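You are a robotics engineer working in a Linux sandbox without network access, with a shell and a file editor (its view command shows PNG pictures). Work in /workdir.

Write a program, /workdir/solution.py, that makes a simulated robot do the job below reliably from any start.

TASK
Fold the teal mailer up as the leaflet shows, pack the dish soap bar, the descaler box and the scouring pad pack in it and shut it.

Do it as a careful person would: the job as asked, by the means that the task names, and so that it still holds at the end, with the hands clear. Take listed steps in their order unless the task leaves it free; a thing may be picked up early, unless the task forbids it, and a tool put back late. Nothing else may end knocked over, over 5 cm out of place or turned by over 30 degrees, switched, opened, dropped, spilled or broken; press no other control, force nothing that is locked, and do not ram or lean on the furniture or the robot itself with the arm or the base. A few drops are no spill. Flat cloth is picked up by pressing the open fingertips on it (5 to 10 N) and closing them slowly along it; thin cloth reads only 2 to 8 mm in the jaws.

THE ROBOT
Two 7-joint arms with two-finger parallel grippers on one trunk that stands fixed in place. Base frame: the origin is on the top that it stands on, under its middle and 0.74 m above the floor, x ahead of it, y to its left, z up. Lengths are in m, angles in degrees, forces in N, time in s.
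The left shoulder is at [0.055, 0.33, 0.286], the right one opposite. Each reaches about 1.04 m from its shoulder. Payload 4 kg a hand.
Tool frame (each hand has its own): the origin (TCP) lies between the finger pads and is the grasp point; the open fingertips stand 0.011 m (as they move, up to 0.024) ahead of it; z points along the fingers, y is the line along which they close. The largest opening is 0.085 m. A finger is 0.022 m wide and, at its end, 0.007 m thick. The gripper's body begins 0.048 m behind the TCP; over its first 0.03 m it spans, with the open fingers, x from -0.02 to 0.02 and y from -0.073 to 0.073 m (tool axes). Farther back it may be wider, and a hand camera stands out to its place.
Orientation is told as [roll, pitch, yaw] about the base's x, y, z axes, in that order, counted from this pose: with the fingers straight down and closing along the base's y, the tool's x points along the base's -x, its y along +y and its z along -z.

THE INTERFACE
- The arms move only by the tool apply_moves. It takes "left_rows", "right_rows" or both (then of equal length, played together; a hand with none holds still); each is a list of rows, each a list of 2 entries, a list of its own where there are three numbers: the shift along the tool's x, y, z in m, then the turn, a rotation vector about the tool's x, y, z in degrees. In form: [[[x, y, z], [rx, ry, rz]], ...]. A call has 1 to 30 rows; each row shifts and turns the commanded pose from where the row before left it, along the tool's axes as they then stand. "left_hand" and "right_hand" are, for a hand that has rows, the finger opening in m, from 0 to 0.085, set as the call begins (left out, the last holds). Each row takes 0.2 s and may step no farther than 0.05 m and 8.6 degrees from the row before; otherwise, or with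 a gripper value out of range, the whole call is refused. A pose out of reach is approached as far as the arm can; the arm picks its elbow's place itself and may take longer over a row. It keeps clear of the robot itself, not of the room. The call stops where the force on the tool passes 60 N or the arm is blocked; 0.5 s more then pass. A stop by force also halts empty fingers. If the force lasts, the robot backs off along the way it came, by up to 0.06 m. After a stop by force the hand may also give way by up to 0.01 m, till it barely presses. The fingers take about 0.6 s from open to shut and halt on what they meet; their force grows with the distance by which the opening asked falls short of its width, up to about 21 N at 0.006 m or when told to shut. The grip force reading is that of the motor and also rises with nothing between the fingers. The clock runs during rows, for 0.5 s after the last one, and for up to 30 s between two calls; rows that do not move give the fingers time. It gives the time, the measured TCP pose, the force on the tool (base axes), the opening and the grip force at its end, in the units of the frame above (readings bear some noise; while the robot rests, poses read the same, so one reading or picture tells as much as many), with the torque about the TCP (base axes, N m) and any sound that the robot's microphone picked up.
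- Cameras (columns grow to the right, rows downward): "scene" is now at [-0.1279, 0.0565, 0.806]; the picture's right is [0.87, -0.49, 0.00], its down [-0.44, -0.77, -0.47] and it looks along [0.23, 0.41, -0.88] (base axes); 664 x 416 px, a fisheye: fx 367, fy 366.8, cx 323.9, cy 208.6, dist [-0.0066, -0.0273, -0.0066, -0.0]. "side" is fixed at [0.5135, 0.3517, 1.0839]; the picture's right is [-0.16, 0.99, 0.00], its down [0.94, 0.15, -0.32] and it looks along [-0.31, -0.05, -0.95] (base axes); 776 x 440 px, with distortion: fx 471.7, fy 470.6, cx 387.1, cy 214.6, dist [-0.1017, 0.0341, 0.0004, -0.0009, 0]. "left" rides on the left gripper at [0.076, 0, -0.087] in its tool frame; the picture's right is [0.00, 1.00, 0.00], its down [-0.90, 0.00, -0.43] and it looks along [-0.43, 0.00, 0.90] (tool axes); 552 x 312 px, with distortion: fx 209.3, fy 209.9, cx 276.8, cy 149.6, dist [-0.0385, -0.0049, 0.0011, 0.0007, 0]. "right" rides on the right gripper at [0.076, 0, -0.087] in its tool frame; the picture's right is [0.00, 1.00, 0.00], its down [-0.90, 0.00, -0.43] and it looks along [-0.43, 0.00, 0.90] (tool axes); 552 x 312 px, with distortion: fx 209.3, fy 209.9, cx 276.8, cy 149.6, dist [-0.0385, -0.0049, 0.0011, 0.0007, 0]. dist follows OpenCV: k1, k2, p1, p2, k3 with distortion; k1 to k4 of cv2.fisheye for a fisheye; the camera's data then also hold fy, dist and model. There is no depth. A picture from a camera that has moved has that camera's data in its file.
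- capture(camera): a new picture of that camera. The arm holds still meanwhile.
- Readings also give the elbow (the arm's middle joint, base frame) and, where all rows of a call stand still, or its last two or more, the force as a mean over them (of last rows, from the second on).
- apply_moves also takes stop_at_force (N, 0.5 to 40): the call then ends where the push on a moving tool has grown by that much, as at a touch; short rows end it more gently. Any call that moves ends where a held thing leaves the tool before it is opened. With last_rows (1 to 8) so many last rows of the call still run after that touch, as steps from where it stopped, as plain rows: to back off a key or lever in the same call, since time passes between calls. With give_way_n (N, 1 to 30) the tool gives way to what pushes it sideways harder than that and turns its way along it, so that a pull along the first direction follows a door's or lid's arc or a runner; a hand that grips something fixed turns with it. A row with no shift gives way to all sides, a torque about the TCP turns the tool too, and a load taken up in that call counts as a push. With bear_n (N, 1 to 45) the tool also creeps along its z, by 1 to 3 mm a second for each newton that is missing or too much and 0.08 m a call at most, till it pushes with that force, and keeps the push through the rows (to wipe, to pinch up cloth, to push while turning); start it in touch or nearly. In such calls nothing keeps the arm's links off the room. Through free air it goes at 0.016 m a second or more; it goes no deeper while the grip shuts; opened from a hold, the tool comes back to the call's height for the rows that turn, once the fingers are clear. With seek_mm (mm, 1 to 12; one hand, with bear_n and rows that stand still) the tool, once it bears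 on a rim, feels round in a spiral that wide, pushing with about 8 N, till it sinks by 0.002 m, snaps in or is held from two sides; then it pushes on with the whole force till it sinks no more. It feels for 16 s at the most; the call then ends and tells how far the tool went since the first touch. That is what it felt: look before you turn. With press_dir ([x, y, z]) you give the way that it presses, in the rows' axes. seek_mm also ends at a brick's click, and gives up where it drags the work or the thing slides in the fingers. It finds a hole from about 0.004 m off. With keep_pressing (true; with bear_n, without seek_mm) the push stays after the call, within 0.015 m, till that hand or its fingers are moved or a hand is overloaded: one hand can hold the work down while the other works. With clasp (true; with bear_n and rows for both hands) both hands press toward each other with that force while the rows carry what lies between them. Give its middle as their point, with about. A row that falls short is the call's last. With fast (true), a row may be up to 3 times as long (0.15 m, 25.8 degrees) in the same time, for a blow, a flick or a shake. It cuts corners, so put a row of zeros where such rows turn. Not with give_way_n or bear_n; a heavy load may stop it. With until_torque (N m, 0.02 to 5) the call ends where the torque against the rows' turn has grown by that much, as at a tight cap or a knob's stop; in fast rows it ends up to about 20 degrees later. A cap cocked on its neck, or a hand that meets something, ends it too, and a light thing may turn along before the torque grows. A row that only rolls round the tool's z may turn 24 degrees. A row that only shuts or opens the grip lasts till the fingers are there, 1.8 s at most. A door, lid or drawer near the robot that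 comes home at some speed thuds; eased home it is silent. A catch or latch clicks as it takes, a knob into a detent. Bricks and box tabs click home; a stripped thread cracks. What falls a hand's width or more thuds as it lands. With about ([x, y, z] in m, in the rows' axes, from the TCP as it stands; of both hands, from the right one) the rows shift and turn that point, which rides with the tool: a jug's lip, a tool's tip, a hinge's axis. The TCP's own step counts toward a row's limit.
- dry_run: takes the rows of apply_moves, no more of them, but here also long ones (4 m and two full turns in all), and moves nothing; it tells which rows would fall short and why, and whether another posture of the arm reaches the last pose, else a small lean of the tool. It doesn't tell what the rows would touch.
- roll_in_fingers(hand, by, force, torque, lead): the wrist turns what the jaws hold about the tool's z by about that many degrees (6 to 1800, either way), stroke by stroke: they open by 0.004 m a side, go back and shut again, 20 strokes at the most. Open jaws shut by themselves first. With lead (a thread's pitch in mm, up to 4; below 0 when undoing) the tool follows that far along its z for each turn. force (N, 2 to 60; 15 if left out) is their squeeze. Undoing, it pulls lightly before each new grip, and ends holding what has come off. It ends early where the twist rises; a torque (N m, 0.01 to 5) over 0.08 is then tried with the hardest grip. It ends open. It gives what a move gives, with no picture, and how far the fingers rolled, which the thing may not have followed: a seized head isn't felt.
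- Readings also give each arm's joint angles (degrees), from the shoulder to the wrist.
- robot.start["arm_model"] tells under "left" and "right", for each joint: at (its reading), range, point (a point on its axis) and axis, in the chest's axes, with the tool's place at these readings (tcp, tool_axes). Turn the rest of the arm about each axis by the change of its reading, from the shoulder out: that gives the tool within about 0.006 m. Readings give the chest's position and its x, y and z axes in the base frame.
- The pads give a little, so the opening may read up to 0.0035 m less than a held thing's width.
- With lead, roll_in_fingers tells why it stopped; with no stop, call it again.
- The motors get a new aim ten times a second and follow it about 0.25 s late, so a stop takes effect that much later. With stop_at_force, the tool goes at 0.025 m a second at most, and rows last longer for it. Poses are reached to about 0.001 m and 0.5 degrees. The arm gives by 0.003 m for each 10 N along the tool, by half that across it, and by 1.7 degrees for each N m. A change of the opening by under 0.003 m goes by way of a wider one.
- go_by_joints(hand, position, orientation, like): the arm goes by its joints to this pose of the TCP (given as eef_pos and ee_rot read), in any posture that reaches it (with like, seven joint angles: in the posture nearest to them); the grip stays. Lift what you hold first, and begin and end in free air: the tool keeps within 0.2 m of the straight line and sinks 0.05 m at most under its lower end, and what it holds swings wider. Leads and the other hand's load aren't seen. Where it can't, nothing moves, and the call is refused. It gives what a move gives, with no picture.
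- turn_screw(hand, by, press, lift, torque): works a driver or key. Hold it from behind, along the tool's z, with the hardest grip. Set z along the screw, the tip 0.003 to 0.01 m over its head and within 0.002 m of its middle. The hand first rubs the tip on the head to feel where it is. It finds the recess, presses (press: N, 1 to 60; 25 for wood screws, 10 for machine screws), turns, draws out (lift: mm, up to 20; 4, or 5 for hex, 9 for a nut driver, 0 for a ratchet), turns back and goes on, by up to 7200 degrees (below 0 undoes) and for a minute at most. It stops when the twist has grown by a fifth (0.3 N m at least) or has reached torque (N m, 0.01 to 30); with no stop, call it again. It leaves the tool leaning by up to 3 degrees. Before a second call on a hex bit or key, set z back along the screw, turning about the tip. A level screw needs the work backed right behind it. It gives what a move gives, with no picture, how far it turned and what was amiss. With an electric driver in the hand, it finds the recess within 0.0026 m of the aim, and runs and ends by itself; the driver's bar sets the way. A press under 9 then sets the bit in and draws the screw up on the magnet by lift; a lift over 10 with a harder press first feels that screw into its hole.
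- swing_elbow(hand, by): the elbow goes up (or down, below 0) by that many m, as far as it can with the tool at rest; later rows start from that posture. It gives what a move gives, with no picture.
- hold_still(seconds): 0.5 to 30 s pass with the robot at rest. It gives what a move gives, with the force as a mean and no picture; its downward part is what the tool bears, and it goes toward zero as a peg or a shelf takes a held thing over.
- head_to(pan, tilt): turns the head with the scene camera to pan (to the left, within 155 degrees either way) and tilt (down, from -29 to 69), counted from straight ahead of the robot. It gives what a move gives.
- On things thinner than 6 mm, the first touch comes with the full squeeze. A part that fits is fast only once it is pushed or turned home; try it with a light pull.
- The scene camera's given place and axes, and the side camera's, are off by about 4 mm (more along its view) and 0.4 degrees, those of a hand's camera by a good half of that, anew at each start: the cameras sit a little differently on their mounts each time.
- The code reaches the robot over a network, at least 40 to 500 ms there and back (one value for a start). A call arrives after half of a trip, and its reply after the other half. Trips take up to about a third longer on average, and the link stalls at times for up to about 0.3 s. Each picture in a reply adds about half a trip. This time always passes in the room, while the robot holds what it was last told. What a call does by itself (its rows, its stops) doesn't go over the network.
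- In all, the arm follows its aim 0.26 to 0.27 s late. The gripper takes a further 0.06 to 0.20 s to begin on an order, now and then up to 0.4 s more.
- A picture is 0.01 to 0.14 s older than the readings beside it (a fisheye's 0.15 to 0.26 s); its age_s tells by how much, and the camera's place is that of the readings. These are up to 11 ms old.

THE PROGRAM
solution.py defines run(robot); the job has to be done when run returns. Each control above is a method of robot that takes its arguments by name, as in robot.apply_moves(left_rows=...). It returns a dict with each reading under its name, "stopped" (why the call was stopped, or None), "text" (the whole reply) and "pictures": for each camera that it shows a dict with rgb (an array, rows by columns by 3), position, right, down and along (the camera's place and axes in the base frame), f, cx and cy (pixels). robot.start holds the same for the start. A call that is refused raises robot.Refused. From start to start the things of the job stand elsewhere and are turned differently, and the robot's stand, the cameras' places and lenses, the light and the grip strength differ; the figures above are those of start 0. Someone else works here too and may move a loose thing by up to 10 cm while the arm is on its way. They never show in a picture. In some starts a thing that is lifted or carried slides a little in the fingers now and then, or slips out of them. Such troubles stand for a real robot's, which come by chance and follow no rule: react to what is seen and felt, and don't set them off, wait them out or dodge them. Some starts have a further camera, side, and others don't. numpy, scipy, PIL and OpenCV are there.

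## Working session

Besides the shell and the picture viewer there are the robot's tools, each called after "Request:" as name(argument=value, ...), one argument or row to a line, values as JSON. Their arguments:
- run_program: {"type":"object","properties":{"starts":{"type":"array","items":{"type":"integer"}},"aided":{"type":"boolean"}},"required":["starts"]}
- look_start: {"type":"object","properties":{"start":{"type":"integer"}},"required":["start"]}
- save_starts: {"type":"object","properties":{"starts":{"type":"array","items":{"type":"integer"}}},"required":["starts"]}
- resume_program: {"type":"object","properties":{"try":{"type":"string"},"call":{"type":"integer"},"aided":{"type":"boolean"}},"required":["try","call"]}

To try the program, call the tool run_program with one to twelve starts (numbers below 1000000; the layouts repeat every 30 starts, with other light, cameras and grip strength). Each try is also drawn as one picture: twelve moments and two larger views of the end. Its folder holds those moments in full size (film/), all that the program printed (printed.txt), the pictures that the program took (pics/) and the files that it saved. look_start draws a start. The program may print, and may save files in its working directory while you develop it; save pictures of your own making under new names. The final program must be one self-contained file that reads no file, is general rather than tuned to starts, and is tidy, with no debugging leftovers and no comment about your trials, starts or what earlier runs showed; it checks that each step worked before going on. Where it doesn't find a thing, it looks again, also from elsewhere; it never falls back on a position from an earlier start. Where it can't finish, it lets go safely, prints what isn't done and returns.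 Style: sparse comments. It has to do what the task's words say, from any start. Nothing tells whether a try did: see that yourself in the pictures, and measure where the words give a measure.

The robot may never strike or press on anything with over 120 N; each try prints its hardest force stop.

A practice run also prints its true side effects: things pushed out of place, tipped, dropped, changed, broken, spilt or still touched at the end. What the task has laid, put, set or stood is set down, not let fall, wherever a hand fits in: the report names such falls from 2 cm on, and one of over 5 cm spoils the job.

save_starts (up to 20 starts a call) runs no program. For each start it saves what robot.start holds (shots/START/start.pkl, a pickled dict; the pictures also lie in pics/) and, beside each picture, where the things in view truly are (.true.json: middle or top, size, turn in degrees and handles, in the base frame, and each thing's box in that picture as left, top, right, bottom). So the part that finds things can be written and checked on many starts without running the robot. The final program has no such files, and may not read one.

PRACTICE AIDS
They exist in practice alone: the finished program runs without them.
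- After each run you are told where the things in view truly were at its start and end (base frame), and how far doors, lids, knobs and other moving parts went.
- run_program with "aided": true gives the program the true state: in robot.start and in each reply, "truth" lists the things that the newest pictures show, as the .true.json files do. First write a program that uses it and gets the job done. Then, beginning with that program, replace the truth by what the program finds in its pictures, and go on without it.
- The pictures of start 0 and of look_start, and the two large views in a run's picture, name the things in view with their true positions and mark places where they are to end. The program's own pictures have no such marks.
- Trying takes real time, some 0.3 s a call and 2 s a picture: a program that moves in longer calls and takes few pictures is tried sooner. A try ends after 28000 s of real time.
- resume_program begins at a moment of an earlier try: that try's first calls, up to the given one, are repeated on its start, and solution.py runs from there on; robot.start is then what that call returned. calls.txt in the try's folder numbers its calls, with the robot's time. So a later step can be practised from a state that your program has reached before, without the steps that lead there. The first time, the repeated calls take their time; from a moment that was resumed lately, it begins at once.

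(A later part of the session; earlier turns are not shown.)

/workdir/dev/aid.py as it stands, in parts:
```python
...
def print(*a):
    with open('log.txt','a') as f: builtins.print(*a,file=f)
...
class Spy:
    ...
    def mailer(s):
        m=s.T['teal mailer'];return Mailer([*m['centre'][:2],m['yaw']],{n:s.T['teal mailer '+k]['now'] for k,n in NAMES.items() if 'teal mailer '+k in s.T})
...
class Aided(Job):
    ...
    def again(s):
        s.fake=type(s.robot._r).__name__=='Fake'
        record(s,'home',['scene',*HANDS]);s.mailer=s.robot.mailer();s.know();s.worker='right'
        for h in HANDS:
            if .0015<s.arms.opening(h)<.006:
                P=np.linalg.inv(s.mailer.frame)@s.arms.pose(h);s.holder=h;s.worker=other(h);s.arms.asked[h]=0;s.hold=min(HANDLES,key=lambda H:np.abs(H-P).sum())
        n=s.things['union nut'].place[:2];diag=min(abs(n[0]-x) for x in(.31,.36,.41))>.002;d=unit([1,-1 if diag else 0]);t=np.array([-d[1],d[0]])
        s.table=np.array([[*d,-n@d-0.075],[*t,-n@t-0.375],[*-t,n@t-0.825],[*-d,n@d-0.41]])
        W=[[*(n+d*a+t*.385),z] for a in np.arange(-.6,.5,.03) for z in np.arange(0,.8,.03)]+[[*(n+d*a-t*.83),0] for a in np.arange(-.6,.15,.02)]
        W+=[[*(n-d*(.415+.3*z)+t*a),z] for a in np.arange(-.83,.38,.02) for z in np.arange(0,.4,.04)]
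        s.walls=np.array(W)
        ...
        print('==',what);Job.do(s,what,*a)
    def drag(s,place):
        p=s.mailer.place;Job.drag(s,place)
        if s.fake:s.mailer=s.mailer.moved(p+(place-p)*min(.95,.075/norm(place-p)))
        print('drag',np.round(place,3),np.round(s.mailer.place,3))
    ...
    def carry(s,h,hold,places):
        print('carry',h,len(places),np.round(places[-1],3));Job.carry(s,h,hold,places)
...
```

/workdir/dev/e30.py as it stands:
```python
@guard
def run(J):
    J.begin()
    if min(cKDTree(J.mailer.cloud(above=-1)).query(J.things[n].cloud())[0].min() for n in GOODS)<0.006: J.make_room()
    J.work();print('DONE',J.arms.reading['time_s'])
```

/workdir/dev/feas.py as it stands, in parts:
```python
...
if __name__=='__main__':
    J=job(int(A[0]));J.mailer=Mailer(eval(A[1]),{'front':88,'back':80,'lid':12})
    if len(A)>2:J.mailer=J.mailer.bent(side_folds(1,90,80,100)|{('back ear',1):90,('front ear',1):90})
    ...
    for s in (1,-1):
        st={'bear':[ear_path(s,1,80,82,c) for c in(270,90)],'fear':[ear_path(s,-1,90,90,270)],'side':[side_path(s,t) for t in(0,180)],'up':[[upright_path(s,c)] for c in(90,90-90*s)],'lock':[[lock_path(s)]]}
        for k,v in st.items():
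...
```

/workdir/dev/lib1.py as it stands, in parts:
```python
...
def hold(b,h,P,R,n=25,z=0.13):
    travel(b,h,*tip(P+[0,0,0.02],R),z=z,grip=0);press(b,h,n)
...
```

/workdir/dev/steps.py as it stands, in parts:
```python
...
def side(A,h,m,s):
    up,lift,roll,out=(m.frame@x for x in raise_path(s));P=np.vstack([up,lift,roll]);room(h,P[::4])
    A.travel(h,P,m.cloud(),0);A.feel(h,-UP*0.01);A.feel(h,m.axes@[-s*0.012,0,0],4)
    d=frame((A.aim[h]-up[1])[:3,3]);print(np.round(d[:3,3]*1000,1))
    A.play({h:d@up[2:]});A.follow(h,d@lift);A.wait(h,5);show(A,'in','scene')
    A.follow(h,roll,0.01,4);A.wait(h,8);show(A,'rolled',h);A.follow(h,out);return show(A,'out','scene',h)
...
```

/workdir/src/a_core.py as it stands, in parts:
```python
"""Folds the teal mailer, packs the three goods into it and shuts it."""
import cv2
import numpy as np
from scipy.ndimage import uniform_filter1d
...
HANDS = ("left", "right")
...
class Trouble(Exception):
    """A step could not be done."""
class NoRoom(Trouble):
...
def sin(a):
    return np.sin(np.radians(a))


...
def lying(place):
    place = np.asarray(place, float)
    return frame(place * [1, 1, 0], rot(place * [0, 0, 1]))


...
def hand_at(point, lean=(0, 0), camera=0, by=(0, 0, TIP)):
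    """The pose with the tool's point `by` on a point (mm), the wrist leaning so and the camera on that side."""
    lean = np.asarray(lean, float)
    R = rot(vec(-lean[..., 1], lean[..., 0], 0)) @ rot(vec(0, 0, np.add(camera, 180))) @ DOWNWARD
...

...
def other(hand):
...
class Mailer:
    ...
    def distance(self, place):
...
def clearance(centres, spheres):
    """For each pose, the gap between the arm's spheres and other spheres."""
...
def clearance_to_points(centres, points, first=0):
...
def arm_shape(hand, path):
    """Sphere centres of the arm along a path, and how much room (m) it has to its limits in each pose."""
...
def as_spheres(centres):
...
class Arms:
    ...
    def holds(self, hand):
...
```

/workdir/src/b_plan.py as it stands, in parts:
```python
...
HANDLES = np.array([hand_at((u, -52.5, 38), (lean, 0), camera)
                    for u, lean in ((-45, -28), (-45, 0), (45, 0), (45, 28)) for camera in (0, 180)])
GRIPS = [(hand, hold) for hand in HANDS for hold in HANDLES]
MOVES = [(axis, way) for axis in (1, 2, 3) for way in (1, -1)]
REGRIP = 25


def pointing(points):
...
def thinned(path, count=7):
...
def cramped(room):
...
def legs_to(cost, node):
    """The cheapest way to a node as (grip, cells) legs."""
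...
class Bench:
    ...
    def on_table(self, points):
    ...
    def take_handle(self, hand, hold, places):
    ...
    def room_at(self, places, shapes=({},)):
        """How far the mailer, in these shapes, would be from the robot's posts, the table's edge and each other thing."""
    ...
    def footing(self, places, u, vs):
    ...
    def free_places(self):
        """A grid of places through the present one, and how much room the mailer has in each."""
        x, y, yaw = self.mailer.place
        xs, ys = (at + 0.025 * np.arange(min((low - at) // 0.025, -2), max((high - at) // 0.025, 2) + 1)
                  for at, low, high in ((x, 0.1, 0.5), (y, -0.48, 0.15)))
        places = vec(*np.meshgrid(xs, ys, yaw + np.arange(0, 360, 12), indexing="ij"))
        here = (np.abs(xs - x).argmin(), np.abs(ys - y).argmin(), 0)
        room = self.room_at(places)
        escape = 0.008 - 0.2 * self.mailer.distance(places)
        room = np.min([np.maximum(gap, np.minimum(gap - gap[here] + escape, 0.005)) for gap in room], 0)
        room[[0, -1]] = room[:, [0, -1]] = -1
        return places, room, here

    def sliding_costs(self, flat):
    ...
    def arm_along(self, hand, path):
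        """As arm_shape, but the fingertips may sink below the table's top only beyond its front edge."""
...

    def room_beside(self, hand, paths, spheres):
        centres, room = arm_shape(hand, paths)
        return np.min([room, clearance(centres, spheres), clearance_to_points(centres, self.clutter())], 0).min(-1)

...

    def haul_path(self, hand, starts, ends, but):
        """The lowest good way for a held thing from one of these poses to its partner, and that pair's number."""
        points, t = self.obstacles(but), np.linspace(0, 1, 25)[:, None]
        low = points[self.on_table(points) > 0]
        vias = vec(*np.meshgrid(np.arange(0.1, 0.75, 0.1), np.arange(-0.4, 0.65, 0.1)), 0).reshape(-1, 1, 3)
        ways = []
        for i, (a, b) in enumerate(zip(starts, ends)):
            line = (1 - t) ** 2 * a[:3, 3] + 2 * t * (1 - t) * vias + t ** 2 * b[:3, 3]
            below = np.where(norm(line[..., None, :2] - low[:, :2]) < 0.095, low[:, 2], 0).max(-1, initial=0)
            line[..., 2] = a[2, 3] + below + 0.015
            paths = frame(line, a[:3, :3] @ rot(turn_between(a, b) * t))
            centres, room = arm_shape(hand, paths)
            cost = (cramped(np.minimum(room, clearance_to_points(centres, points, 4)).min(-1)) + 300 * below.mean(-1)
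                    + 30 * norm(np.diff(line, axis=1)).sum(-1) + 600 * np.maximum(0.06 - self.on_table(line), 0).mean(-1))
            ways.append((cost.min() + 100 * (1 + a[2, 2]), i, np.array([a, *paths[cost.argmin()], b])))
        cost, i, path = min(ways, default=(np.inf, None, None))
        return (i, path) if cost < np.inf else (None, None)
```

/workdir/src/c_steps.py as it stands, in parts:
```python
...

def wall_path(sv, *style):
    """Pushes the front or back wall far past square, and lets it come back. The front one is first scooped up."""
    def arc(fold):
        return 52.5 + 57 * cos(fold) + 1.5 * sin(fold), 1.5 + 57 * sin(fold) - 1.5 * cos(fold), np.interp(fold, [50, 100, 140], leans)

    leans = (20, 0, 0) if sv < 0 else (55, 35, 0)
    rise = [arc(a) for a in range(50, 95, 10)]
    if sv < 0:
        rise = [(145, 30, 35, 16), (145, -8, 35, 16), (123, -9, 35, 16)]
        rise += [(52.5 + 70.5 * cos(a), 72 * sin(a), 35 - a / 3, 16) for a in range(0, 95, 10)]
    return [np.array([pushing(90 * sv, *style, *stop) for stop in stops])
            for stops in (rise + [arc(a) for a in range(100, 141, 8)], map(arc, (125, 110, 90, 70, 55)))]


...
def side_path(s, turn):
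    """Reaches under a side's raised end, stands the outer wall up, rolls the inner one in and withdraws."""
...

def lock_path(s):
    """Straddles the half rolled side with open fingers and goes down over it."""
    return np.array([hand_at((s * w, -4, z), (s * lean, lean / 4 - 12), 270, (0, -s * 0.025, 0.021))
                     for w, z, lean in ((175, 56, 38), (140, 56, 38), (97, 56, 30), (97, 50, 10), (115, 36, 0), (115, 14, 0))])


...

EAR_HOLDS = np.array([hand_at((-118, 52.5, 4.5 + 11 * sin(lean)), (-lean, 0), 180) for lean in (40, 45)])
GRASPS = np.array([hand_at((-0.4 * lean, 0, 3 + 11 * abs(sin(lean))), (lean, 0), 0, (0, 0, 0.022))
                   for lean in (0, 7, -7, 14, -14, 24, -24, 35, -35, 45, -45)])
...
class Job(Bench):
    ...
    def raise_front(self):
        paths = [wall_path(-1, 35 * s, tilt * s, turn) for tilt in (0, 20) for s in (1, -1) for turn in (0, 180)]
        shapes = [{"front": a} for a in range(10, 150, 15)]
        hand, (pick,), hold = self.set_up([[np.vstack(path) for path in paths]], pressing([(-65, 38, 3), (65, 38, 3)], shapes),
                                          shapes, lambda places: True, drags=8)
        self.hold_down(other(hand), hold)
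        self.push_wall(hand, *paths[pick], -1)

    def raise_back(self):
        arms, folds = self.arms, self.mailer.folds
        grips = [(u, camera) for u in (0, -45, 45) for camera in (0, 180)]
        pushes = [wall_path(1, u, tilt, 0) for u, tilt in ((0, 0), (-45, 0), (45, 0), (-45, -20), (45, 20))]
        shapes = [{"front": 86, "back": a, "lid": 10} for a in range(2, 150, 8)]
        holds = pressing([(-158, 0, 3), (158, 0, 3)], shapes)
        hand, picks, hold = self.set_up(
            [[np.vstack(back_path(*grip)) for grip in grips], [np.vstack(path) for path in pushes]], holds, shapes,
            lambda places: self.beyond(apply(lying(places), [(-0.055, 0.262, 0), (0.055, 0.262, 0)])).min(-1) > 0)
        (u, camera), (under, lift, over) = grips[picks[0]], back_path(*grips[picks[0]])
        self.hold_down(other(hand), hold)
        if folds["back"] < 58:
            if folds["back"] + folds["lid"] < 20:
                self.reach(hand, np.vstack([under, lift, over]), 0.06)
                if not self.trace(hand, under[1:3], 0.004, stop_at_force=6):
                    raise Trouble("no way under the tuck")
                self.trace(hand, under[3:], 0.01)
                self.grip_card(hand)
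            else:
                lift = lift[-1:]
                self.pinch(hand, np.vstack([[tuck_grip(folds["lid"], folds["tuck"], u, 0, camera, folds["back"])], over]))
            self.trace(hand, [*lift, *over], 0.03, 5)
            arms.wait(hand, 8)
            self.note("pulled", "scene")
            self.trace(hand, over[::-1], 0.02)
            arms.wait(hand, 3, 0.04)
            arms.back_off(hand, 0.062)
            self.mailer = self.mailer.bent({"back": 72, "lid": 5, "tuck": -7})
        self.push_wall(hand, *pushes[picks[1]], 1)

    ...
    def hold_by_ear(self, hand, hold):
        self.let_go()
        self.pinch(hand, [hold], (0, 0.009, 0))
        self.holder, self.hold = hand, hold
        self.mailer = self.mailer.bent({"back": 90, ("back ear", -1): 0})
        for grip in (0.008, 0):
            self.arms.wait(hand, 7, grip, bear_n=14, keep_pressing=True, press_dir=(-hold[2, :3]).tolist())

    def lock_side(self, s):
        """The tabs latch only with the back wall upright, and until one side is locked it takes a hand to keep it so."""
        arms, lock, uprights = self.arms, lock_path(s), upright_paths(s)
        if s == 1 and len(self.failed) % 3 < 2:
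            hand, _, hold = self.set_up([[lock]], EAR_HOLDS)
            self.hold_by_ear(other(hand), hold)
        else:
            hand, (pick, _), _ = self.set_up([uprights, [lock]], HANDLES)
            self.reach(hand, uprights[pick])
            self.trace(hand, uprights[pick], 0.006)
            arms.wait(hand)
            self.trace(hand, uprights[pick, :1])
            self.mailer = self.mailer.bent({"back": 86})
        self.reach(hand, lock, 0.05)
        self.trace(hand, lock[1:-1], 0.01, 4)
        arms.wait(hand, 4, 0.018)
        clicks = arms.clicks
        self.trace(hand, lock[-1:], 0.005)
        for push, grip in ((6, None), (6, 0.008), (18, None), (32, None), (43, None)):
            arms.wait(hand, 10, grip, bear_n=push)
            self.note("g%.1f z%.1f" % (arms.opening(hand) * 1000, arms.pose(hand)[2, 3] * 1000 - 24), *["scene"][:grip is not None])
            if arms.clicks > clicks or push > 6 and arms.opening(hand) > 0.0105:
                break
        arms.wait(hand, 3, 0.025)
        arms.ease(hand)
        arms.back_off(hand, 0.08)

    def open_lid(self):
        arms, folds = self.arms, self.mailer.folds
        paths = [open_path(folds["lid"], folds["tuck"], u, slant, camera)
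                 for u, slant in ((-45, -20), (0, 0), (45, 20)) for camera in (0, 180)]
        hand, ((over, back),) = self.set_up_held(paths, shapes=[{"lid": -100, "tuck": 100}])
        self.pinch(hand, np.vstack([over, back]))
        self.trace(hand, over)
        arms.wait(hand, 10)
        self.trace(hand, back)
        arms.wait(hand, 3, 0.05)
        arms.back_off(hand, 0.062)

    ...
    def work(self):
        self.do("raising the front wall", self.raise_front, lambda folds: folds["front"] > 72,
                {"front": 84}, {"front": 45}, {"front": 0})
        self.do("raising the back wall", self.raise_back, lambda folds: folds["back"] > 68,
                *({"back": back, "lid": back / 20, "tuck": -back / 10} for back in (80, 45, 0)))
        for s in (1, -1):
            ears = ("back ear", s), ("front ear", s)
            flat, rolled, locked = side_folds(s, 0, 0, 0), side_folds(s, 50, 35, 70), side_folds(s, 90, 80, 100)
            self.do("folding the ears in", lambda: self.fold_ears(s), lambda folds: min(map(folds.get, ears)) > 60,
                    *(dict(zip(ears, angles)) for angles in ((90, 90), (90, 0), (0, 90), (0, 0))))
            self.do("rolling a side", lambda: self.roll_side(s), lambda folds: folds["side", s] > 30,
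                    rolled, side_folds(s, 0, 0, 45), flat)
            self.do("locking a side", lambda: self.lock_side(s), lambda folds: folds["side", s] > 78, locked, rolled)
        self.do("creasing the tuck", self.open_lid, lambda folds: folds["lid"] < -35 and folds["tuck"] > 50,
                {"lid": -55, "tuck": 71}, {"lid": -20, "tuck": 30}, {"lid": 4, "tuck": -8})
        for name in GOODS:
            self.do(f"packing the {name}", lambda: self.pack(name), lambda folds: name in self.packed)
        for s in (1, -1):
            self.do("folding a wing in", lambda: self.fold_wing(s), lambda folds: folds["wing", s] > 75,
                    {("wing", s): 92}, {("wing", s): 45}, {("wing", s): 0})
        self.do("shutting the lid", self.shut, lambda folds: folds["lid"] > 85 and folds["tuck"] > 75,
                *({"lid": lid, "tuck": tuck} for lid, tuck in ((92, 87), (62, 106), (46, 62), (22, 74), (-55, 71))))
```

```bash
cd /workdir && python3 - <<'E'
p='src/c_steps.py';s=open(p).read()
s=s.replace("def wall_path(sv, *style):","def wall_path(sv, lean, *style):").replace("leans = (20, 0, 0) if sv < 0 else (55, 35, 0)","leans = (max(20, lean), lean, lean) if sv < 0 else (55, 35, lean)")
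s=s.replace("72 * sin(a), 35 - a / 3, 16)","72 * sin(a), max(35 - a / 3, lean), 16)")
s=s.replace("wall_path(-1, 35 * s, tilt * s, turn) for tilt in (0, 20) for s","wall_path(-1, lean, 35 * s, tilt * s, turn) for lean, tilt in ((0, 0), (0, 20), (28, 0), (28, 15))\n                 for s")
s=s.replace("wall_path(1, u, tilt, 0)","wall_path(1, 0, u, tilt, 0)")
open(p,'w').write(s)
p='src/b_plan.py';s=open(p).read()
s=s.replace('''        x, y, yaw = self.mailer.place
        xs, ys = (at + 0.025 * np.arange(min((low - at) // 0.025, -2), max((high - at) // 0.025, 2) + 1)
''','''        (x, y, yaw), pitch = self.mailer.place, 0.025 - 0.001 * len(self.failed)
        xs, ys = (at + pitch * np.arange(min((low - at) // pitch, -2), max((high - at) // pitch, 2) + 1)
''').replace("yaw + np.arange(0, 360, 12)","yaw + np.linspace(0, 360, 30 + len(self.failed), False)")
open(p,'w').write(s)
p='dev/aid.py';s=open(p).read()
s=s.replace("n+d*a+t*.385),z]","n+d*a+t*(.385-min(.15*z,.04))),z]")
open(p,'w').write(s)
E
dev/mk e30; sed -i "s/'up':\[\[upright_path(s,c)\] for c in(90,90-90\*s)\],//; s/'bear':.*'side'/'side'/; s/{'front':88,'back':80,'lid':12}/{'front':88,'back':80,'lid':4}/" dev/feas.py; python3 dev/fake.py s "(16,)" "grep -m12 -E 'set_up|carry|=='" | cut -c1-150 & python3 dev/feas.py 16 "[.2,-.12,200]"; wait
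```

```text
98 411
1 side left 0 0 [  0.12  -0.2  152.  ] [-1. -1. -1. -1. -1.]
1 side right 8 2 [  0.18  -0.17 188.  ] [0.016 0.131 0.087 0.061 0.09 ]
1 lock left 0 0 [  0.12  -0.2  152.  ] [-1. -1. -1. -1. -1.]
1 lock right 0 0 [ 0.2 -0.2 92. ] [ 0.064  0.097 -0.028 -0.021  0.143]
-1 side left 2 0 [  0.18  -0.12 188.  ] [0.041 0.063 0.006 0.061 0.128]
-1 side right 20 10 [  0.2   -0.17 128.  ] [0.041 0.171 0.049 0.061 0.084]
-1 lock left 40 25 [  0.22  -0.1  176.  ] [0.033 0.068 0.054 0.027 0.112]
-1 lock right 84 64 [  0.2   -0.17 128.  ] [0.041 0.162 0.049 0.073 0.084]
16 == raising the front wall
set_up r 218 -241 50 [9] 0.031 (array([70., 43., 26.]), array([0.22, 0.22]), -1) 1.3 s
set_up r 218 -241 50 [9] 0.031 (array([70., 43., 26.]), array([0.22, 0.22]), -1) 2.3 s
set_up r 218 -241 50 [9] 0.031 (array([70., 43., 26.]), array([0.22, 0.22]), -1) 3.6 s
set_up r 218 -241 50 [9] 0.031 (array([70., 43., 26.]), array([0.22, 0.22]), -1) 5.0 s
== raising the back wall
carry left 28 [  0.218  -0.141 254.   ]
set_up r 218 -141 254 [5, 0] 0.018 (array([-172.,    0.,   22.]), array([-0.59,  0.  ]), 180) 2.0 s
== folding the ears in
carry left 7 [  0.193  -0.116 302.   ]
set_up r 193 -116 302 [0, 0] 0.024 (array([-45., -52.,  62.]), array([-0., -0.]), 0) 2.9 s
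== rolling a side
139.5 s
```

```bash
cd /workdir && python3 - <<'E'
p='src/b_plan.py';s=open(p).read()
a=s.index("    def room_beside");b=s.index("    def haul_path")
s=s[:a]+'''    def plan(self, stages, holds=None, shapes=({},), suits=None, hands=HANDS, flat=False):
        """Finds where a hand can follow one path of each stage while the other has one of the holds.

        The shapes are the folds that the mailer goes through.
        """
        places, cost, here = self.sliding_costs(flat)
        fits = np.isfinite(cost.min(0)) & (suits(places) if suits else self.footing(places, 82, [-20]) > 0)
        fits[fits] = self.room_at(places[fits], shapes)[0] > 0
        cells, best, clutter = np.argwhere(fits), Plan(np.inf), self.clutter()
        if not len(cells):
            return best
        frames, fares = lying(places[tuple(cells.T)]), cost[(slice(None), *cells.T)] + 10 * (cells != here).any(-1)
        dislike = sum(25 * (mailer.distance(places[tuple(cells.T)]) < 0.05) for mailer in self.failed[1:])
        if holds is HANDLES:
            fares = [fares[[grip[0] != hand for grip in GRIPS]] for hand in hands]
        else:
            fares = [fares.min(0, keepdims=True) * (cells != here).any(-1)] * len(hands)
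        fares = np.array(fares) + dislike
        rough = [np.min([np.max([self.arm_along(hand, frames[:, None] @ thinned(path, 5))[1].min(-1) for path in stage], 0)
                         for stage in stages], 0) for hand in hands]
        bounds = np.min(fares, 1) + cramped(np.array(rough))
        for h, c in zip(*np.unravel_index(np.argsort(bounds, None)[:1500], bounds.shape)):
            if bounds[h, c] >= best.cost - 3:
                break
            hand, cell = hands[h], tuple(cells[c])
            arms = [[self.arm_along(hand, frames[c] @ path) for path in stage] for stage in stages]
            picks = [np.argmax([min(spare.min(), 0.025) for _, spare in stage]) for stage in arms]
            centres, spare = map(np.concatenate, zip(*(stage[i] for stage, i in zip(arms, picks))))
            totals = fares[h][:, c] + cramped(min(spare.min(), clearance_to_points(centres, clutter).min() + 0.005))
            if holds is not None and totals.min() < best.cost:
                holding, spare = (x[:, 0] for x in arm_shape(other(hand), (frames[c] @ holds)[:, None]))
                spare = [spare, clearance(holding, as_spheres(centres[::2]).reshape(-1, 4)), clearance_to_points(holding, clutter),
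                         self.on_table(holding[:, 0]) + np.where(holds[:, 2, 3] > 0.04, 1, -0.01)]
                totals = totals + cramped(np.min(spare, 0)) + 20 * (1 + holds[:, 2, 2])
            if totals.min() < best.cost:
                i = totals.argmin()
                grip = HANDS.index(other(hand)) * len(HANDLES) + i if holds is HANDLES else cost[(slice(None), *cell)].argmin()
                legs = [(*GRIPS[g], places[tuple(np.transpose(leg))]) for g, leg in legs_to(cost, (grip, *cell))]
                best = Plan(totals[i], hand, picks, None if holds is None else holds[i], legs)
        return best

    def set_up(self, stages, holds=None, *terms, flat=False, **more):
        """Slides the mailer as planned. Tells the working hand, the number of its path in each stage, and the other's hold."""
        for _ in range(8):
            plan = self.plan(stages, holds, *terms, flat=flat, **more)
            if plan.cost == np.inf:
                raise NoRoom("no place where the hands can do the step")
            if not (flat and plan.legs):
                break
            self.drag(plan.legs[-1][2][-1])
        else:
            raise Trouble("the blank does not follow the finger")
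        for leg in plan.legs:
            self.carry(*leg)
        if holds is HANDLES:
            self.take_handle(other(plan.hand), plan.hold, [self.mailer.place])
        return plan.hand, plan.picks, plan.hold

'''+s[b:]
s=s.replace("REGRIP = 25\n",'REGRIP = 25\nPlan = namedtuple("Plan", "cost hand picks hold legs", defaults=[None] * 4)\n')
open(p,'w').write(s)
p='src/a_core.py';s=open(p).read()
s=s.replace("import cv2\n","from collections import namedtuple\n\nimport cv2\n",1)
open(p,'w').write(s)
p='src/c_steps.py';s=open(p).read()
s=s.replace("drags=8)","flat=True)")
s=s.replace("EAR_HOLDS = np.array([hand_at((-118, 52.5, 4.5 + 11 * sin(lean)), (-lean, 0), 180) for lean in (40, 45)])\n","")
s=s.replace("def lock_path(s):",'''def ear_holds(s):
    """Pinches of an open back ear, which keep the back wall upright while a fingertip bears on the flat side."""
    return np.array([hand_at((118 * s, 52.5, 4.5 + 11 * sin(lean)), (lean * s, 0), 90 - 90 * s) for lean in (40, 45)])


def lock_path(s):''')
s=s.replace('''{"back": 90, ("back ear", -1): 0}''','''{"back": 90}''').replace("if s == 1 and len(self.failed) % 3 < 2:","if self.mailer.folds[\"back ear\", -s] < 45 and len(self.failed) % 3 < 2:").replace("EAR_HOLDS","ear_holds(-s)")
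s=s.replace('''        for s in (1, -1):
            ears = ''','''        for s in sorted((1, -1), key=self.awkwardness):
            ears = ''')
s=s.replace("    def open_lid(self):",'''    def awkwardness(self, s):
        """What it would cost to begin with this side."""
        rolling = self.plan([[np.vstack(side_path(s, turn)) for turn in (0, 180)]], HANDLES, [{("side", s): 10}])
        return min(rolling.cost, 500) + min(self.plan([[lock_path(s)]], ear_holds(-s)).cost, 500)

    def open_lid(self):''')
open(p,'w').write(s)
p='dev/aid.py';s=open(p).read()
s=s.replace("    def drag(s,place):","    def awkwardness(s,k):\n        c=Job.awkwardness(s,k);print(round(c));return c\n    def drag(s,place):")
open(p,'w').write(s)
E
dev/mk e30; (dev/fk 4,8,9,0,1,2,3,5,6,7,11,12,13,15,17 10,14,16,18,19,20,21,22,23,24,25,26,27,28,29) | sed -E 's/(dish|descaler|scouring)[a-z ]*//g;s/ +/ /g' | cut -c1-330
```

```text
Still running in the background as job /tmp/bash_jobs.1000/2aadb6abb969 (pid 11402).
```

```bash
cd /workdir; cat /tmp/bash_jobs.1000/2aadb6abb969/stdout | tail -60; cat /tmp/bash_jobs.1000/2aadb6abb969/rc; wc -l src/*.py dev/aid.py dev/e30.py
```

```text
  457 src/a_core.py
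  327 src/b_plan.py
  476 src/c_steps.py
  123 dev/aid.py
    5 dev/e30.py
 1388 totalcat: /tmp/bash_jobs.1000/2aadb6abb969/rc: No such file or directory
```

```bash
cd /workdir; cat src/a_core.py
```

```text
"""Folds the teal mailer, packs the three goods into it and shuts it."""
from collections import namedtuple

import cv2
import numpy as np
from scipy.ndimage import uniform_filter1d
from scipy.optimize import least_squares
from scipy.spatial import cKDTree
from scipy.spatial.transform import Rotation

HANDS = ("left", "right")
UP = np.array([0.0, 0.0, 1.0])
DOWNWARD = np.diag([-1.0, 1.0, -1.0])
TIP = 0.024


class Trouble(Exception):
    """A step could not be done."""


class NoRoom(Trouble):
    pass


def sin(a):
    return np.sin(np.radians(a))


def cos(a):
    return np.cos(np.radians(a))


def wrap(a):
    return (a + 180) % 360 - 180


def heading(v):
    return np.degrees(np.arctan2(v[..., 1], v[..., 0]))


def norm(v):
    return np.linalg.norm(v, axis=-1)


def unit(v):
    v = np.asarray(v, float)
    return v / np.maximum(norm(v), 1e-12)[..., None]


def vec(*parts):
    return np.stack(np.broadcast_arrays(*parts), -1).astype(float)


def rot(vector):
    vector = np.asarray(vector, float)
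    return Rotation.from_rotvec(vector.reshape(-1, 3), degrees=True).as_matrix().reshape(*vector.shape, 3)


def frame(origin, axes=np.eye(3)):
    origin = np.asarray(origin, float)
    T = np.zeros(np.broadcast_shapes(origin.shape[:-1], axes.shape[:-2]) + (4, 4))
    T[..., :3, :3], T[..., :3, 3], T[..., 3, 3] = axes, origin, 1
    return T


def lying(place):
    place = np.asarray(place, float)
    return frame(place * [1, 1, 0], rot(place * [0, 0, 1]))


def apply(T, points):
    return np.asarray(points) @ np.swapaxes(T[..., :3, :3], -1, -2) + T[..., None, :3, 3]


def turn_between(a, b):
    return Rotation.from_matrix(a[:3, :3].T @ b[:3, :3]).as_rotvec(degrees=True)


def between(a, b, step, angle=6):
    shift, turn = (b - a)[:3, 3], turn_between(a, b)
    n = int(np.ceil(max(norm(shift) / step, norm(turn) / angle, 1)))
    t = np.arange(1, n + 1)[:, None] / n
    return frame(a[:3, 3] + shift * t, a[:3, :3] @ rot(turn * t))


def hand_at(point, lean=(0, 0), camera=0, by=(0, 0, TIP)):
    """The pose with the tool's point `by` on a point (mm), the wrist leaning so and the camera on that side."""
    lean = np.asarray(lean, float)
    R = rot(vec(-lean[..., 1], lean[..., 0], 0)) @ rot(vec(0, 0, np.add(camera, 180))) @ DOWNWARD
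    return frame(np.asarray(point) / 1000 - R @ by, R)


def poke(point, normal, lean, camera):
    """The pose in which the shut fingertips touch a face with this outward normal."""
    pose = hand_at(point, lean, camera)
    return frame(normal * (np.abs(normal @ pose[:3, :2]) @ [0.011, 0.0065])) @ pose


def other(hand):
    return HANDS[hand == "left"]


# ---------------------------------------------------------------- the mailer
# Flat blank in mm: u to the right, v towards the lid. name: parent, hinge point, hinge axis, outline.

def blank():
    def band(u, v0, v1):
        return [(-u, v0), (u, v0), (u, v1), (-u, v1)]

    panels = {
        "base": (None, (0, 0), (1, 0), band(93.4, -52.5, 52.5)),
        "front": ("base", (0, -52.5), (-1, 0), band(90, -125, -52.5)),
        "back": ("base", (0, 52.5), (1, 0), band(90, 52.5, 125)),
        "lid": ("back", (0, 125), (1, 0), band(82, 125, 227)),
        "tuck": ("lid", (0, 227), (1, 0), band(80, 227, 292)),
    }
    ear = [(90, 56), (136.6, 56), (136.6, 107), (113, 121.5), (90, 121.5)]
    halves = {
        "front ear": ("front", 90, [(u, -v) for u, v in ear[::-1]]),
        "back ear": ("back", 90, ear),
        "wing": ("lid", 82, [(82, 128), (120, 143), (144, 172), (144, 198), (120, 218), (82, 225)]),
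        "side": ("base", 93.4, [(93.4, -53.5), (166.3, -53.5), (166.3, 53.5), (93.4, 53.5)]),
        "top": ("side", 166.3, [(166.3, -53.5), (173.1, -53.5), (173.1, 53.5), (166.3, 53.5)]),
        "inner": ("top", 173.1, [(173.1, -49), (243, -46.5), (243, 46.5), (173.1, 49)]),
    }
    for s in (1, -1):
        for name, (parent, hinge, outline) in halves.items():
            panels[name, s] = ((parent, s) if parent in halves else parent, (s * hinge, 0), (0, -s),
                               [(s * u, v) for u, v in outline[::s]])
    return panels


def scatter(outline, step=18):
    corners = np.array(outline, np.float32)
    rim = [a + (b - a) * t for a, b in zip(corners, np.roll(corners, -1, 0))
           for t in np.arange(0, 1, 1 / np.ceil(norm(b - a) / step))]
    (u0, v0), (u1, v1) = corners.min(0), corners.max(0)
    inside = [(u, v) for u in np.arange(u0, u1, step) for v in np.arange(v0, v1, step)
              if cv2.pointPolygonTest(corners, (float(u), float(v)), True) > step / 3]
    return np.array(rim + inside)


PANELS = blank()
SPOTS = {name: scatter(panel[3]) for name, panel in PANELS.items()}


class Mailer:
    """Where the mailer lies and how far each crease is bent."""

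    def __init__(self, place, folds=None):
        self.place = np.array(place, float)
        self.folds = dict.fromkeys(PANELS, 0.0) | (folds or {})
        self.frame = lying(self.place)
        self.axes = self.frame[:3, :3]

    def bent(self, folds):
        return Mailer(self.place, self.folds | folds)

    def moved(self, place):
        return Mailer(place, self.folds)

    def at(self, u, v, z):
        return self.frame[:3, 3] + self.axes @ [u, v, z] / 1000

    def local(self, point):
        return (point - self.frame[:3, 3]) @ self.axes * 1000

    def frames(self):
        frames = {None: self.frame @ frame([0, 0, 0.0015])}
        for name, (parent, hinge, axis, _) in PANELS.items():
            bend, hinge = rot(np.r_[axis, 0] * self.folds[name]), np.r_[hinge, 0] / 1000
            frames[name] = frames[parent] @ frame(hinge - bend @ hinge, bend)
        return frames

    def cloud(self, names=PANELS, above=0.008):
        frames = self.frames()
        points = np.vstack([apply(frames[n], vec(*SPOTS[n].T, 0) / 1000) for n in names])
        return points[points[:, 2] > above]

    def distance(self, place):
        return norm((self.place - place)[..., :2]) + 0.002 * np.abs(wrap(self.place[2] - place[..., 2]))


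GOODS = {"dish soap bar": (0.085, 0.046, 0.017), "descaler box": (0.095, 0.045, 0.016), "scouring pad pack": (0.09, 0.048, 0.016)}


class Thing:
    """A block that lies on the table."""

    def __init__(self, place, size):
        self.place, self.size = np.array(place, float), np.array(size, float)

    def cloud(self):
        spots = vec(*np.meshgrid(np.linspace(-0.5, 0.5, 9), np.linspace(-0.5, 0.5, 5), [0.1, 1])).reshape(-1, 3)
        return apply(lying(self.place), spots * self.size)


# ---------------------------------------------------------------- the arms, as chains of spheres

SHOULDER = {"left": np.array([0.06, 0.33, 0.286]), "right": np.array([0.06, -0.33, 0.286])}
UPPER_ARM, FOREARM, WRIST = 0.421, 0.314, 0.31
SENSE = {"left": np.ones(7), "right": np.array([-1, 1, -1, 1, -1, 1, -1])}
STOPS = np.array([165, 120, 165, 141, 165, 112, 165])
HAND = np.array([[0, 0, 0.014, 0.011], [0, 0, -0.008, 0.014], [0, 0.015, -0.035, 0.02], [0, -0.015, -0.035, 0.02],
                 [0, 0.045, -0.07, 0.026], [0, -0.045, -0.07, 0.026], [0, 0, -0.085, 0.04], [0.078, 0, -0.1, 0.034],
                 [0.05, 0, -0.18, 0.04]] + [[0, 0, -z, 0.047] for z in (0.12, 0.17, 0.22, 0.27, WRIST)])
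RADII = np.r_[HAND[:, 3], [0.05] * 9]
COLUMNS = {"left": (0.06, 0.33, 0, 0.27, 0.048), "right": (0.06, -0.33, 0, 0.27, 0.048),
           "foot": (0, 0, 0, 0.08, 0.05), "mast": (-0.02, 0, 0, 0.75, 0.04), "head": (0, 0, 0.82, 0.82, 0.13)}


def clearance(centres, spheres):
    """For each pose, the gap between the arm's spheres and other spheres."""
    square = (centres ** 2).sum(-1)[..., None] - 2 * centres @ np.swapaxes(spheres[..., :3], -1, -2)
    square += (spheres[..., None, :, :3] ** 2).sum(-1)
    gaps = (np.sqrt(np.maximum(square, 0)) - spheres[..., None, :, 3]).min(-1)
    return (gaps - RADII[:centres.shape[-2]]).min(-1)


def gaps_to_points(centres, points):
    return np.minimum(cKDTree(points).query(centres, distance_upper_bound=0.25)[0], 0.25) - RADII[:centres.shape[-2]]


def clearance_to_points(centres, points, first=0):
    return gaps_to_points(centres, points)[..., first:].min(-1)


def posture(hand, path):
    """Joint angles along a path, with the elbow up and the wrist flipped only where it would near its stops."""
    R = path[..., :3, :3]
    to_wrist = path[..., :3, 3] - WRIST * R[..., 2] - SHOULDER[hand]
    reach = np.clip(norm(to_wrist), 0.11, 0.734)
    pan = heading(to_wrist)
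    bend = np.degrees(np.arccos((reach ** 2 - UPPER_ARM ** 2 - FOREARM ** 2) / (2 * UPPER_ARM * FOREARM)))
    dip = np.degrees(np.arccos(unit(to_wrist)[..., 2]) - np.arcsin(FOREARM * sin(bend) / reach))
    fore, across = vec(cos(pan) * sin(dip + bend), sin(pan) * sin(dip + bend), cos(dip + bend)), vec(-sin(pan), cos(pan), 0)
    M = np.stack([np.cross(across, fore), across, fore], -2) @ R
    raw = heading(M[..., :, 2])
    twist = np.unwrap(raw, period=180)
    roll = np.unwrap(raw - twist - heading(M[..., 2, :]), period=360)
    nod = np.degrees(np.arccos(np.clip(M[..., 2, 2], -1, 1))) * cos(twist - raw)

    def centred(a):
        return a - 360 * np.round((a.max(-1) + a.min(-1)) / 720)[..., None]

    one, two = (vec(-pan, dip, 0, bend, centred(twist + flip), nod * cos(flip), centred(roll + flip)) for flip in (0, 180))
    strain = [(np.abs(q[..., 4::2]) - [20, 0]).max((-1, -2), keepdims=True, initial=150) + (q[..., -1:, 5:6] < 0) for q in (one, two)]
    return np.where(strain[0] <= strain[1], one, two)


def arm_centres(hand, pose, elbow):
    grip = apply(pose, HAND[:, :3])
    wrist = grip[..., -1, :]
    links = ([wrist + (elbow - wrist) * t for t in (0.2, 0.4, 0.6, 0.8, 1)]
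             + [elbow + (SHOULDER[hand] - elbow) * t for t in (0.15, 0.3, 0.45, 0.6)])
    return np.concatenate([grip, np.stack(links, -2)], -2)


def forward(hand, joints):
    """The tool's pose and the elbow at these joint angles."""
    q = np.moveaxis(np.asarray(joints, float), -1, 0)
    upper = rot(vec(0, 0, -q[0])) @ rot(vec(0, q[1], 0))
    fore = upper @ rot(vec(0, 0, q[2])) @ rot(vec(0, q[3], 0))
    tool = fore @ rot(vec(0, 0, q[4])) @ rot(vec(0, q[5], 0)) @ rot(vec(0, 0, q[6] + 180))
    elbow = SHOULDER[hand] + UPPER_ARM * upper[..., 2]
    return frame(elbow + FOREARM * fore[..., 2] + WRIST * tool[..., 2], tool), elbow


def arm_at(hand, joints):
    return arm_centres(hand, *forward(hand, joints))


def own_room(hand, centres):
    x, y, z = np.moveaxis(centres, -1, 0).astype(np.float32, order="C")
    gaps = [(z - RADII)[..., 4:].min(-1) + 0.01]
    for name, (a, b, low, high, radius) in COLUMNS.items():
        gap = np.sqrt((x - a) ** 2 + (y - b) ** 2 + (z - z.clip(low, high)) ** 2) - RADII
        gaps.append(gap[..., :len(HAND) if name == hand else None].min(-1) - radius - 0.03 * (name == other(hand)))
    return np.min(gaps, 0)


def arm_shape(hand, path):
    """Sphere centres of the arm along a path, and how much room (m) it has to its limits in each pose."""
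    q = posture(hand, path)
    elbow = SHOULDER[hand] + UPPER_ARM * vec(cos(q[..., 0]) * sin(q[..., 1]), -sin(q[..., 0]) * sin(q[..., 1]), cos(q[..., 1]))
    centres = arm_centres(hand, path, elbow)
    reach = norm(centres[..., len(HAND) - 1, :] - SHOULDER[hand])
    spare = ([185, 115, 165] - np.abs(q[..., 4:])).min(-1)
    return centres, np.min([reach - 0.25, 0.725 - reach, spare * 0.002, own_room(hand, centres)], 0)


def as_spheres(centres):
    return vec(*np.moveaxis(centres, -1, 0), RADII[:centres.shape[-2]])


class Arms:
    """Moves the two arms by absolute poses."""

    def __init__(self, robot):
        self.robot, self.reading, self.clicks = robot, robot.start, 0
        self.aim = {hand: self.pose(hand) for hand in HANDS}
        self.asked = {hand: self.opening(hand) for hand in HANDS}

    def pose(self, hand):
        R = Rotation.from_euler("xyz", self.reading[hand + "_ee_rot"], degrees=True).as_matrix()
        return frame(self.reading[hand + "_eef_pos"], R @ DOWNWARD)

    def joints(self, hand):
        return SENSE[hand] * self.reading[hand + "_joint angles"]

    def spheres(self, hand):
        return as_spheres(arm_centres(hand, self.pose(hand), np.array(self.reading[hand + "_elbow"])))

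    def force(self, hand):
        return np.array(self.reading.get(hand + "_mean force", self.reading[hand + "_wrist_force"]))

    def opening(self, hand):
        return self.reading[hand + "_gripper_width"]

    def holds(self, hand):
        return self.opening(hand) > self.asked[hand] + 0.0015

    def play(self, hand, path, grip=None, **options):
        """Plays one pose a row. Tells whether it ran to the end."""
        holding = self.holds(hand) and grip is None
        if grip is not None:
            self.asked[hand] = options[hand + "_hand"] = float(grip)
        while len(path):
            part = np.array(path[:30])
            rows = [[((b - a)[:3, 3] @ a[:3, :3]).tolist(), turn_between(a, b).tolist()]
                    for a, b in zip([self.aim[hand], *part], part)]
            try:
                self.reading = self.robot.apply_moves(**{hand + "_rows": rows}, **options)
            except self.robot.Refused as refusal:
                raise Trouble(str(refusal)) from None
            self.clicks += self.reading["text"].count("click")
            options.pop(hand + "_hand", None)
            stopped, pose = self.reading["stopped"], self.pose(hand)
            off = max(norm((pose - part[-1])[:3, 3]), 0.002 * norm(turn_between(pose, part[-1])))
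            short = off > 0.012 and "out of reach" in self.reading["text"]
            adrift = off > 0.0045 and norm(self.force(hand)) < 3
            self.aim[hand] = pose if stopped or short or adrift or "bear_n" in options else part[-1]
            if not stopped:
                if short:
                    raise Trouble(f"the {hand} arm fell short of its aim")
                path = path[30:]
            elif "left the tool" in stopped and not holding:
                path = path[norm((part - pose)[:, :3, 3]).argmin() + 1:]
            elif "as much as was asked" in stopped:
                return False
            else:
                raise Trouble(stopped)
        return True

    def follow(self, hand, stations, step=0.012, angle=6, grip=None, **options):
        stations = [self.aim[hand]] + list(stations)
        path = [pose for a, b in zip(stations, stations[1:]) for pose in between(a, b, step, angle)]
        return self.play(hand, path, grip, **options)

    def shift(self, hand, by, step=0.012, **options):
        return self.follow(hand, [frame(by) @ self.aim[hand]], step, **options)

    def back_off(self, hand, distance):
        self.shift(hand, -distance * self.aim[hand][:3, 2], 0.02)

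    def wait(self, hand, rows=4, grip=None, **options):
        self.play(hand, [self.aim[hand]] * rows, grip, **options)

    def feel(self, hand, by, force=3, step=0.001):
        """Tells whether the hand touched something on this way."""
        return not self.shift(hand, by, step, stop_at_force=force)

    def swing(self, hand, joints, pose=None, splits=2):
        """Goes by the joints; a refused leg is halved, and at last followed in rows."""
        pose = forward(hand, joints)[0] if pose is None else pose
        angles = Rotation.from_matrix(pose[:3, :3] @ DOWNWARD).as_euler("xyz", degrees=True)
        try:
            self.reading = self.robot.go_by_joints(hand=hand, position=pose[:3, 3].tolist(),
                                                   orientation=angles.tolist(), like=(SENSE[hand] * joints).tolist())
        except self.robot.Refused:
            if not splits:
                return self.follow(hand, [*forward(hand, np.linspace(self.joints(hand), joints, 6))[0][1:-1], pose], 0.03, 8)
            self.swing(hand, (self.joints(hand) + joints) / 2, None, splits - 1)
            return self.swing(hand, joints, pose, splits - 1)
        self.aim[hand] = self.pose(hand) if self.reading["stopped"] else pose
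        if self.reading["stopped"]:
            raise Trouble(self.reading["stopped"])

    def gaps(self, hand, centres, points):
        return np.stack([clearance(centres, self.spheres(other(hand))), clearance_to_points(centres, points),
                         centres[..., 0, 2] - 0.03, own_room(hand, centres) + 0.015], -1)

    def way_out(self, hand, pose, points):
        """A pose in free air that a straight move joins to this one."""
        ways = unit([UP, -pose[:3, 2]] + [[cos(a), sin(a), z] for a in range(0, 360, 30) for z in (0.25, 1, 2.5)])
        lengths = np.arange(0, 0.2, 0.015)
        poses = frame(ways[:, None] * lengths[:, None]) @ pose
        centres, room = arm_shape(hand, poses)
        gaps = np.minimum(np.concatenate([self.gaps(hand, centres, points), gaps_to_points(centres, points), room[..., None] + 0.06], -1), 0.07)
        squeeze = np.maximum.accumulate(np.maximum(np.minimum(gaps[:, :1], 0.02) - gaps, 0).max(-1), 1)
        return poses.reshape(-1, 4, 4)[np.argmax(gaps.min(-1) - 5 * squeeze - 0.05 * lengths)]

    def ease(self, hand):
        """Takes a downward push off."""
        for _ in range(4):
            push = self.force(hand)[2]
            if push < 4:
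                break
            self.aim[hand] = self.pose(hand)
            self.shift(hand, UP * min(0.0004 * push + 0.002, 0.014), 0.007)
            self.aim[hand] = self.pose(hand)

    def leave(self, hand, points):
        self.ease(hand)
        self.follow(hand, [self.way_out(hand, self.aim[hand], points)], 0.03)

    def travel(self, hand, path, points):
        """Goes round the other arm, the mast and these points to free air before a path, in a posture that suits it."""
        self.leave(hand, points)
        if self.opening(hand) > 0.01:
            self.wait(hand, 1, 0)
        entry = self.way_out(hand, path[0], points)
        start, end = self.joints(hand), posture(hand, np.array([entry, *path]))[0]
        wanted = np.minimum(self.gaps(hand, arm_at(hand, [start, end]), points).min(0) - 0.005, [0.03, 0.06, 0.03, 0.03])

        def lack(vias):
            stops = np.array([start, *vias, end])
            legs = arm_at(hand, np.linspace(stops[:-1], stops[1:], 20))
            tips = legs[..., 0, :]
            return max((wanted - self.gaps(hand, legs, points)).max(), (tips[[0, -1]].min(0) - tips)[..., 2].max() - 0.04,
                       norm(tips - np.linspace(tips[0], tips[-1], 20)).max() - 0.17)

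        rng = np.random.default_rng(0)
        best = lack([]), []
        for count in (1, 2, 2, 3, 3):
            vias = np.linspace(start, end, count + 2)[1:-1]
            least = lack(vias)
            for _ in range(120):
                if best[0] <= 0:
                    break
                trial = np.clip(vias + rng.normal(0, rng.choice([4, 10, 20]), vias.shape), -STOPS, STOPS)
                least, vias = min((least, vias), (lack(trial), trial), key=lambda way: way[0])
                best = min(best, (least, vias), key=lambda way: way[0])
        if best[0] > 0.02:
            raise Trouble(f"no free way for the {hand} arm")
        for a, b in zip([start, *best[1]], [*best[1], end]):
            line = np.linspace(a, b, 21)[1:]
            need = np.cumsum(np.abs(b - a).max() / 20 / np.interp(self.gaps(hand, arm_at(hand, line), points)[:, 1], [0.04, 0.2], [18, 90]))
            legs = int(np.ceil(need[-1]))
            for via in line[np.searchsorted(need, need[-1] * np.arange(1, legs) / legs)]:
                self.swing(hand, via)
            self.swing(hand, b, entry if b is end else None)
        self.follow(hand, [entry] * 2, 0.025)

    def approach(self, hand, pose, grip=None):
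        way = (self.aim[hand] - pose)[:3, 3]
        self.follow(hand, [self.aim[hand]] * (2 if grip else 0) + [frame(way * t) @ pose for t in (0.2, 0.06, 0)], 0.025, grip=grip)
```

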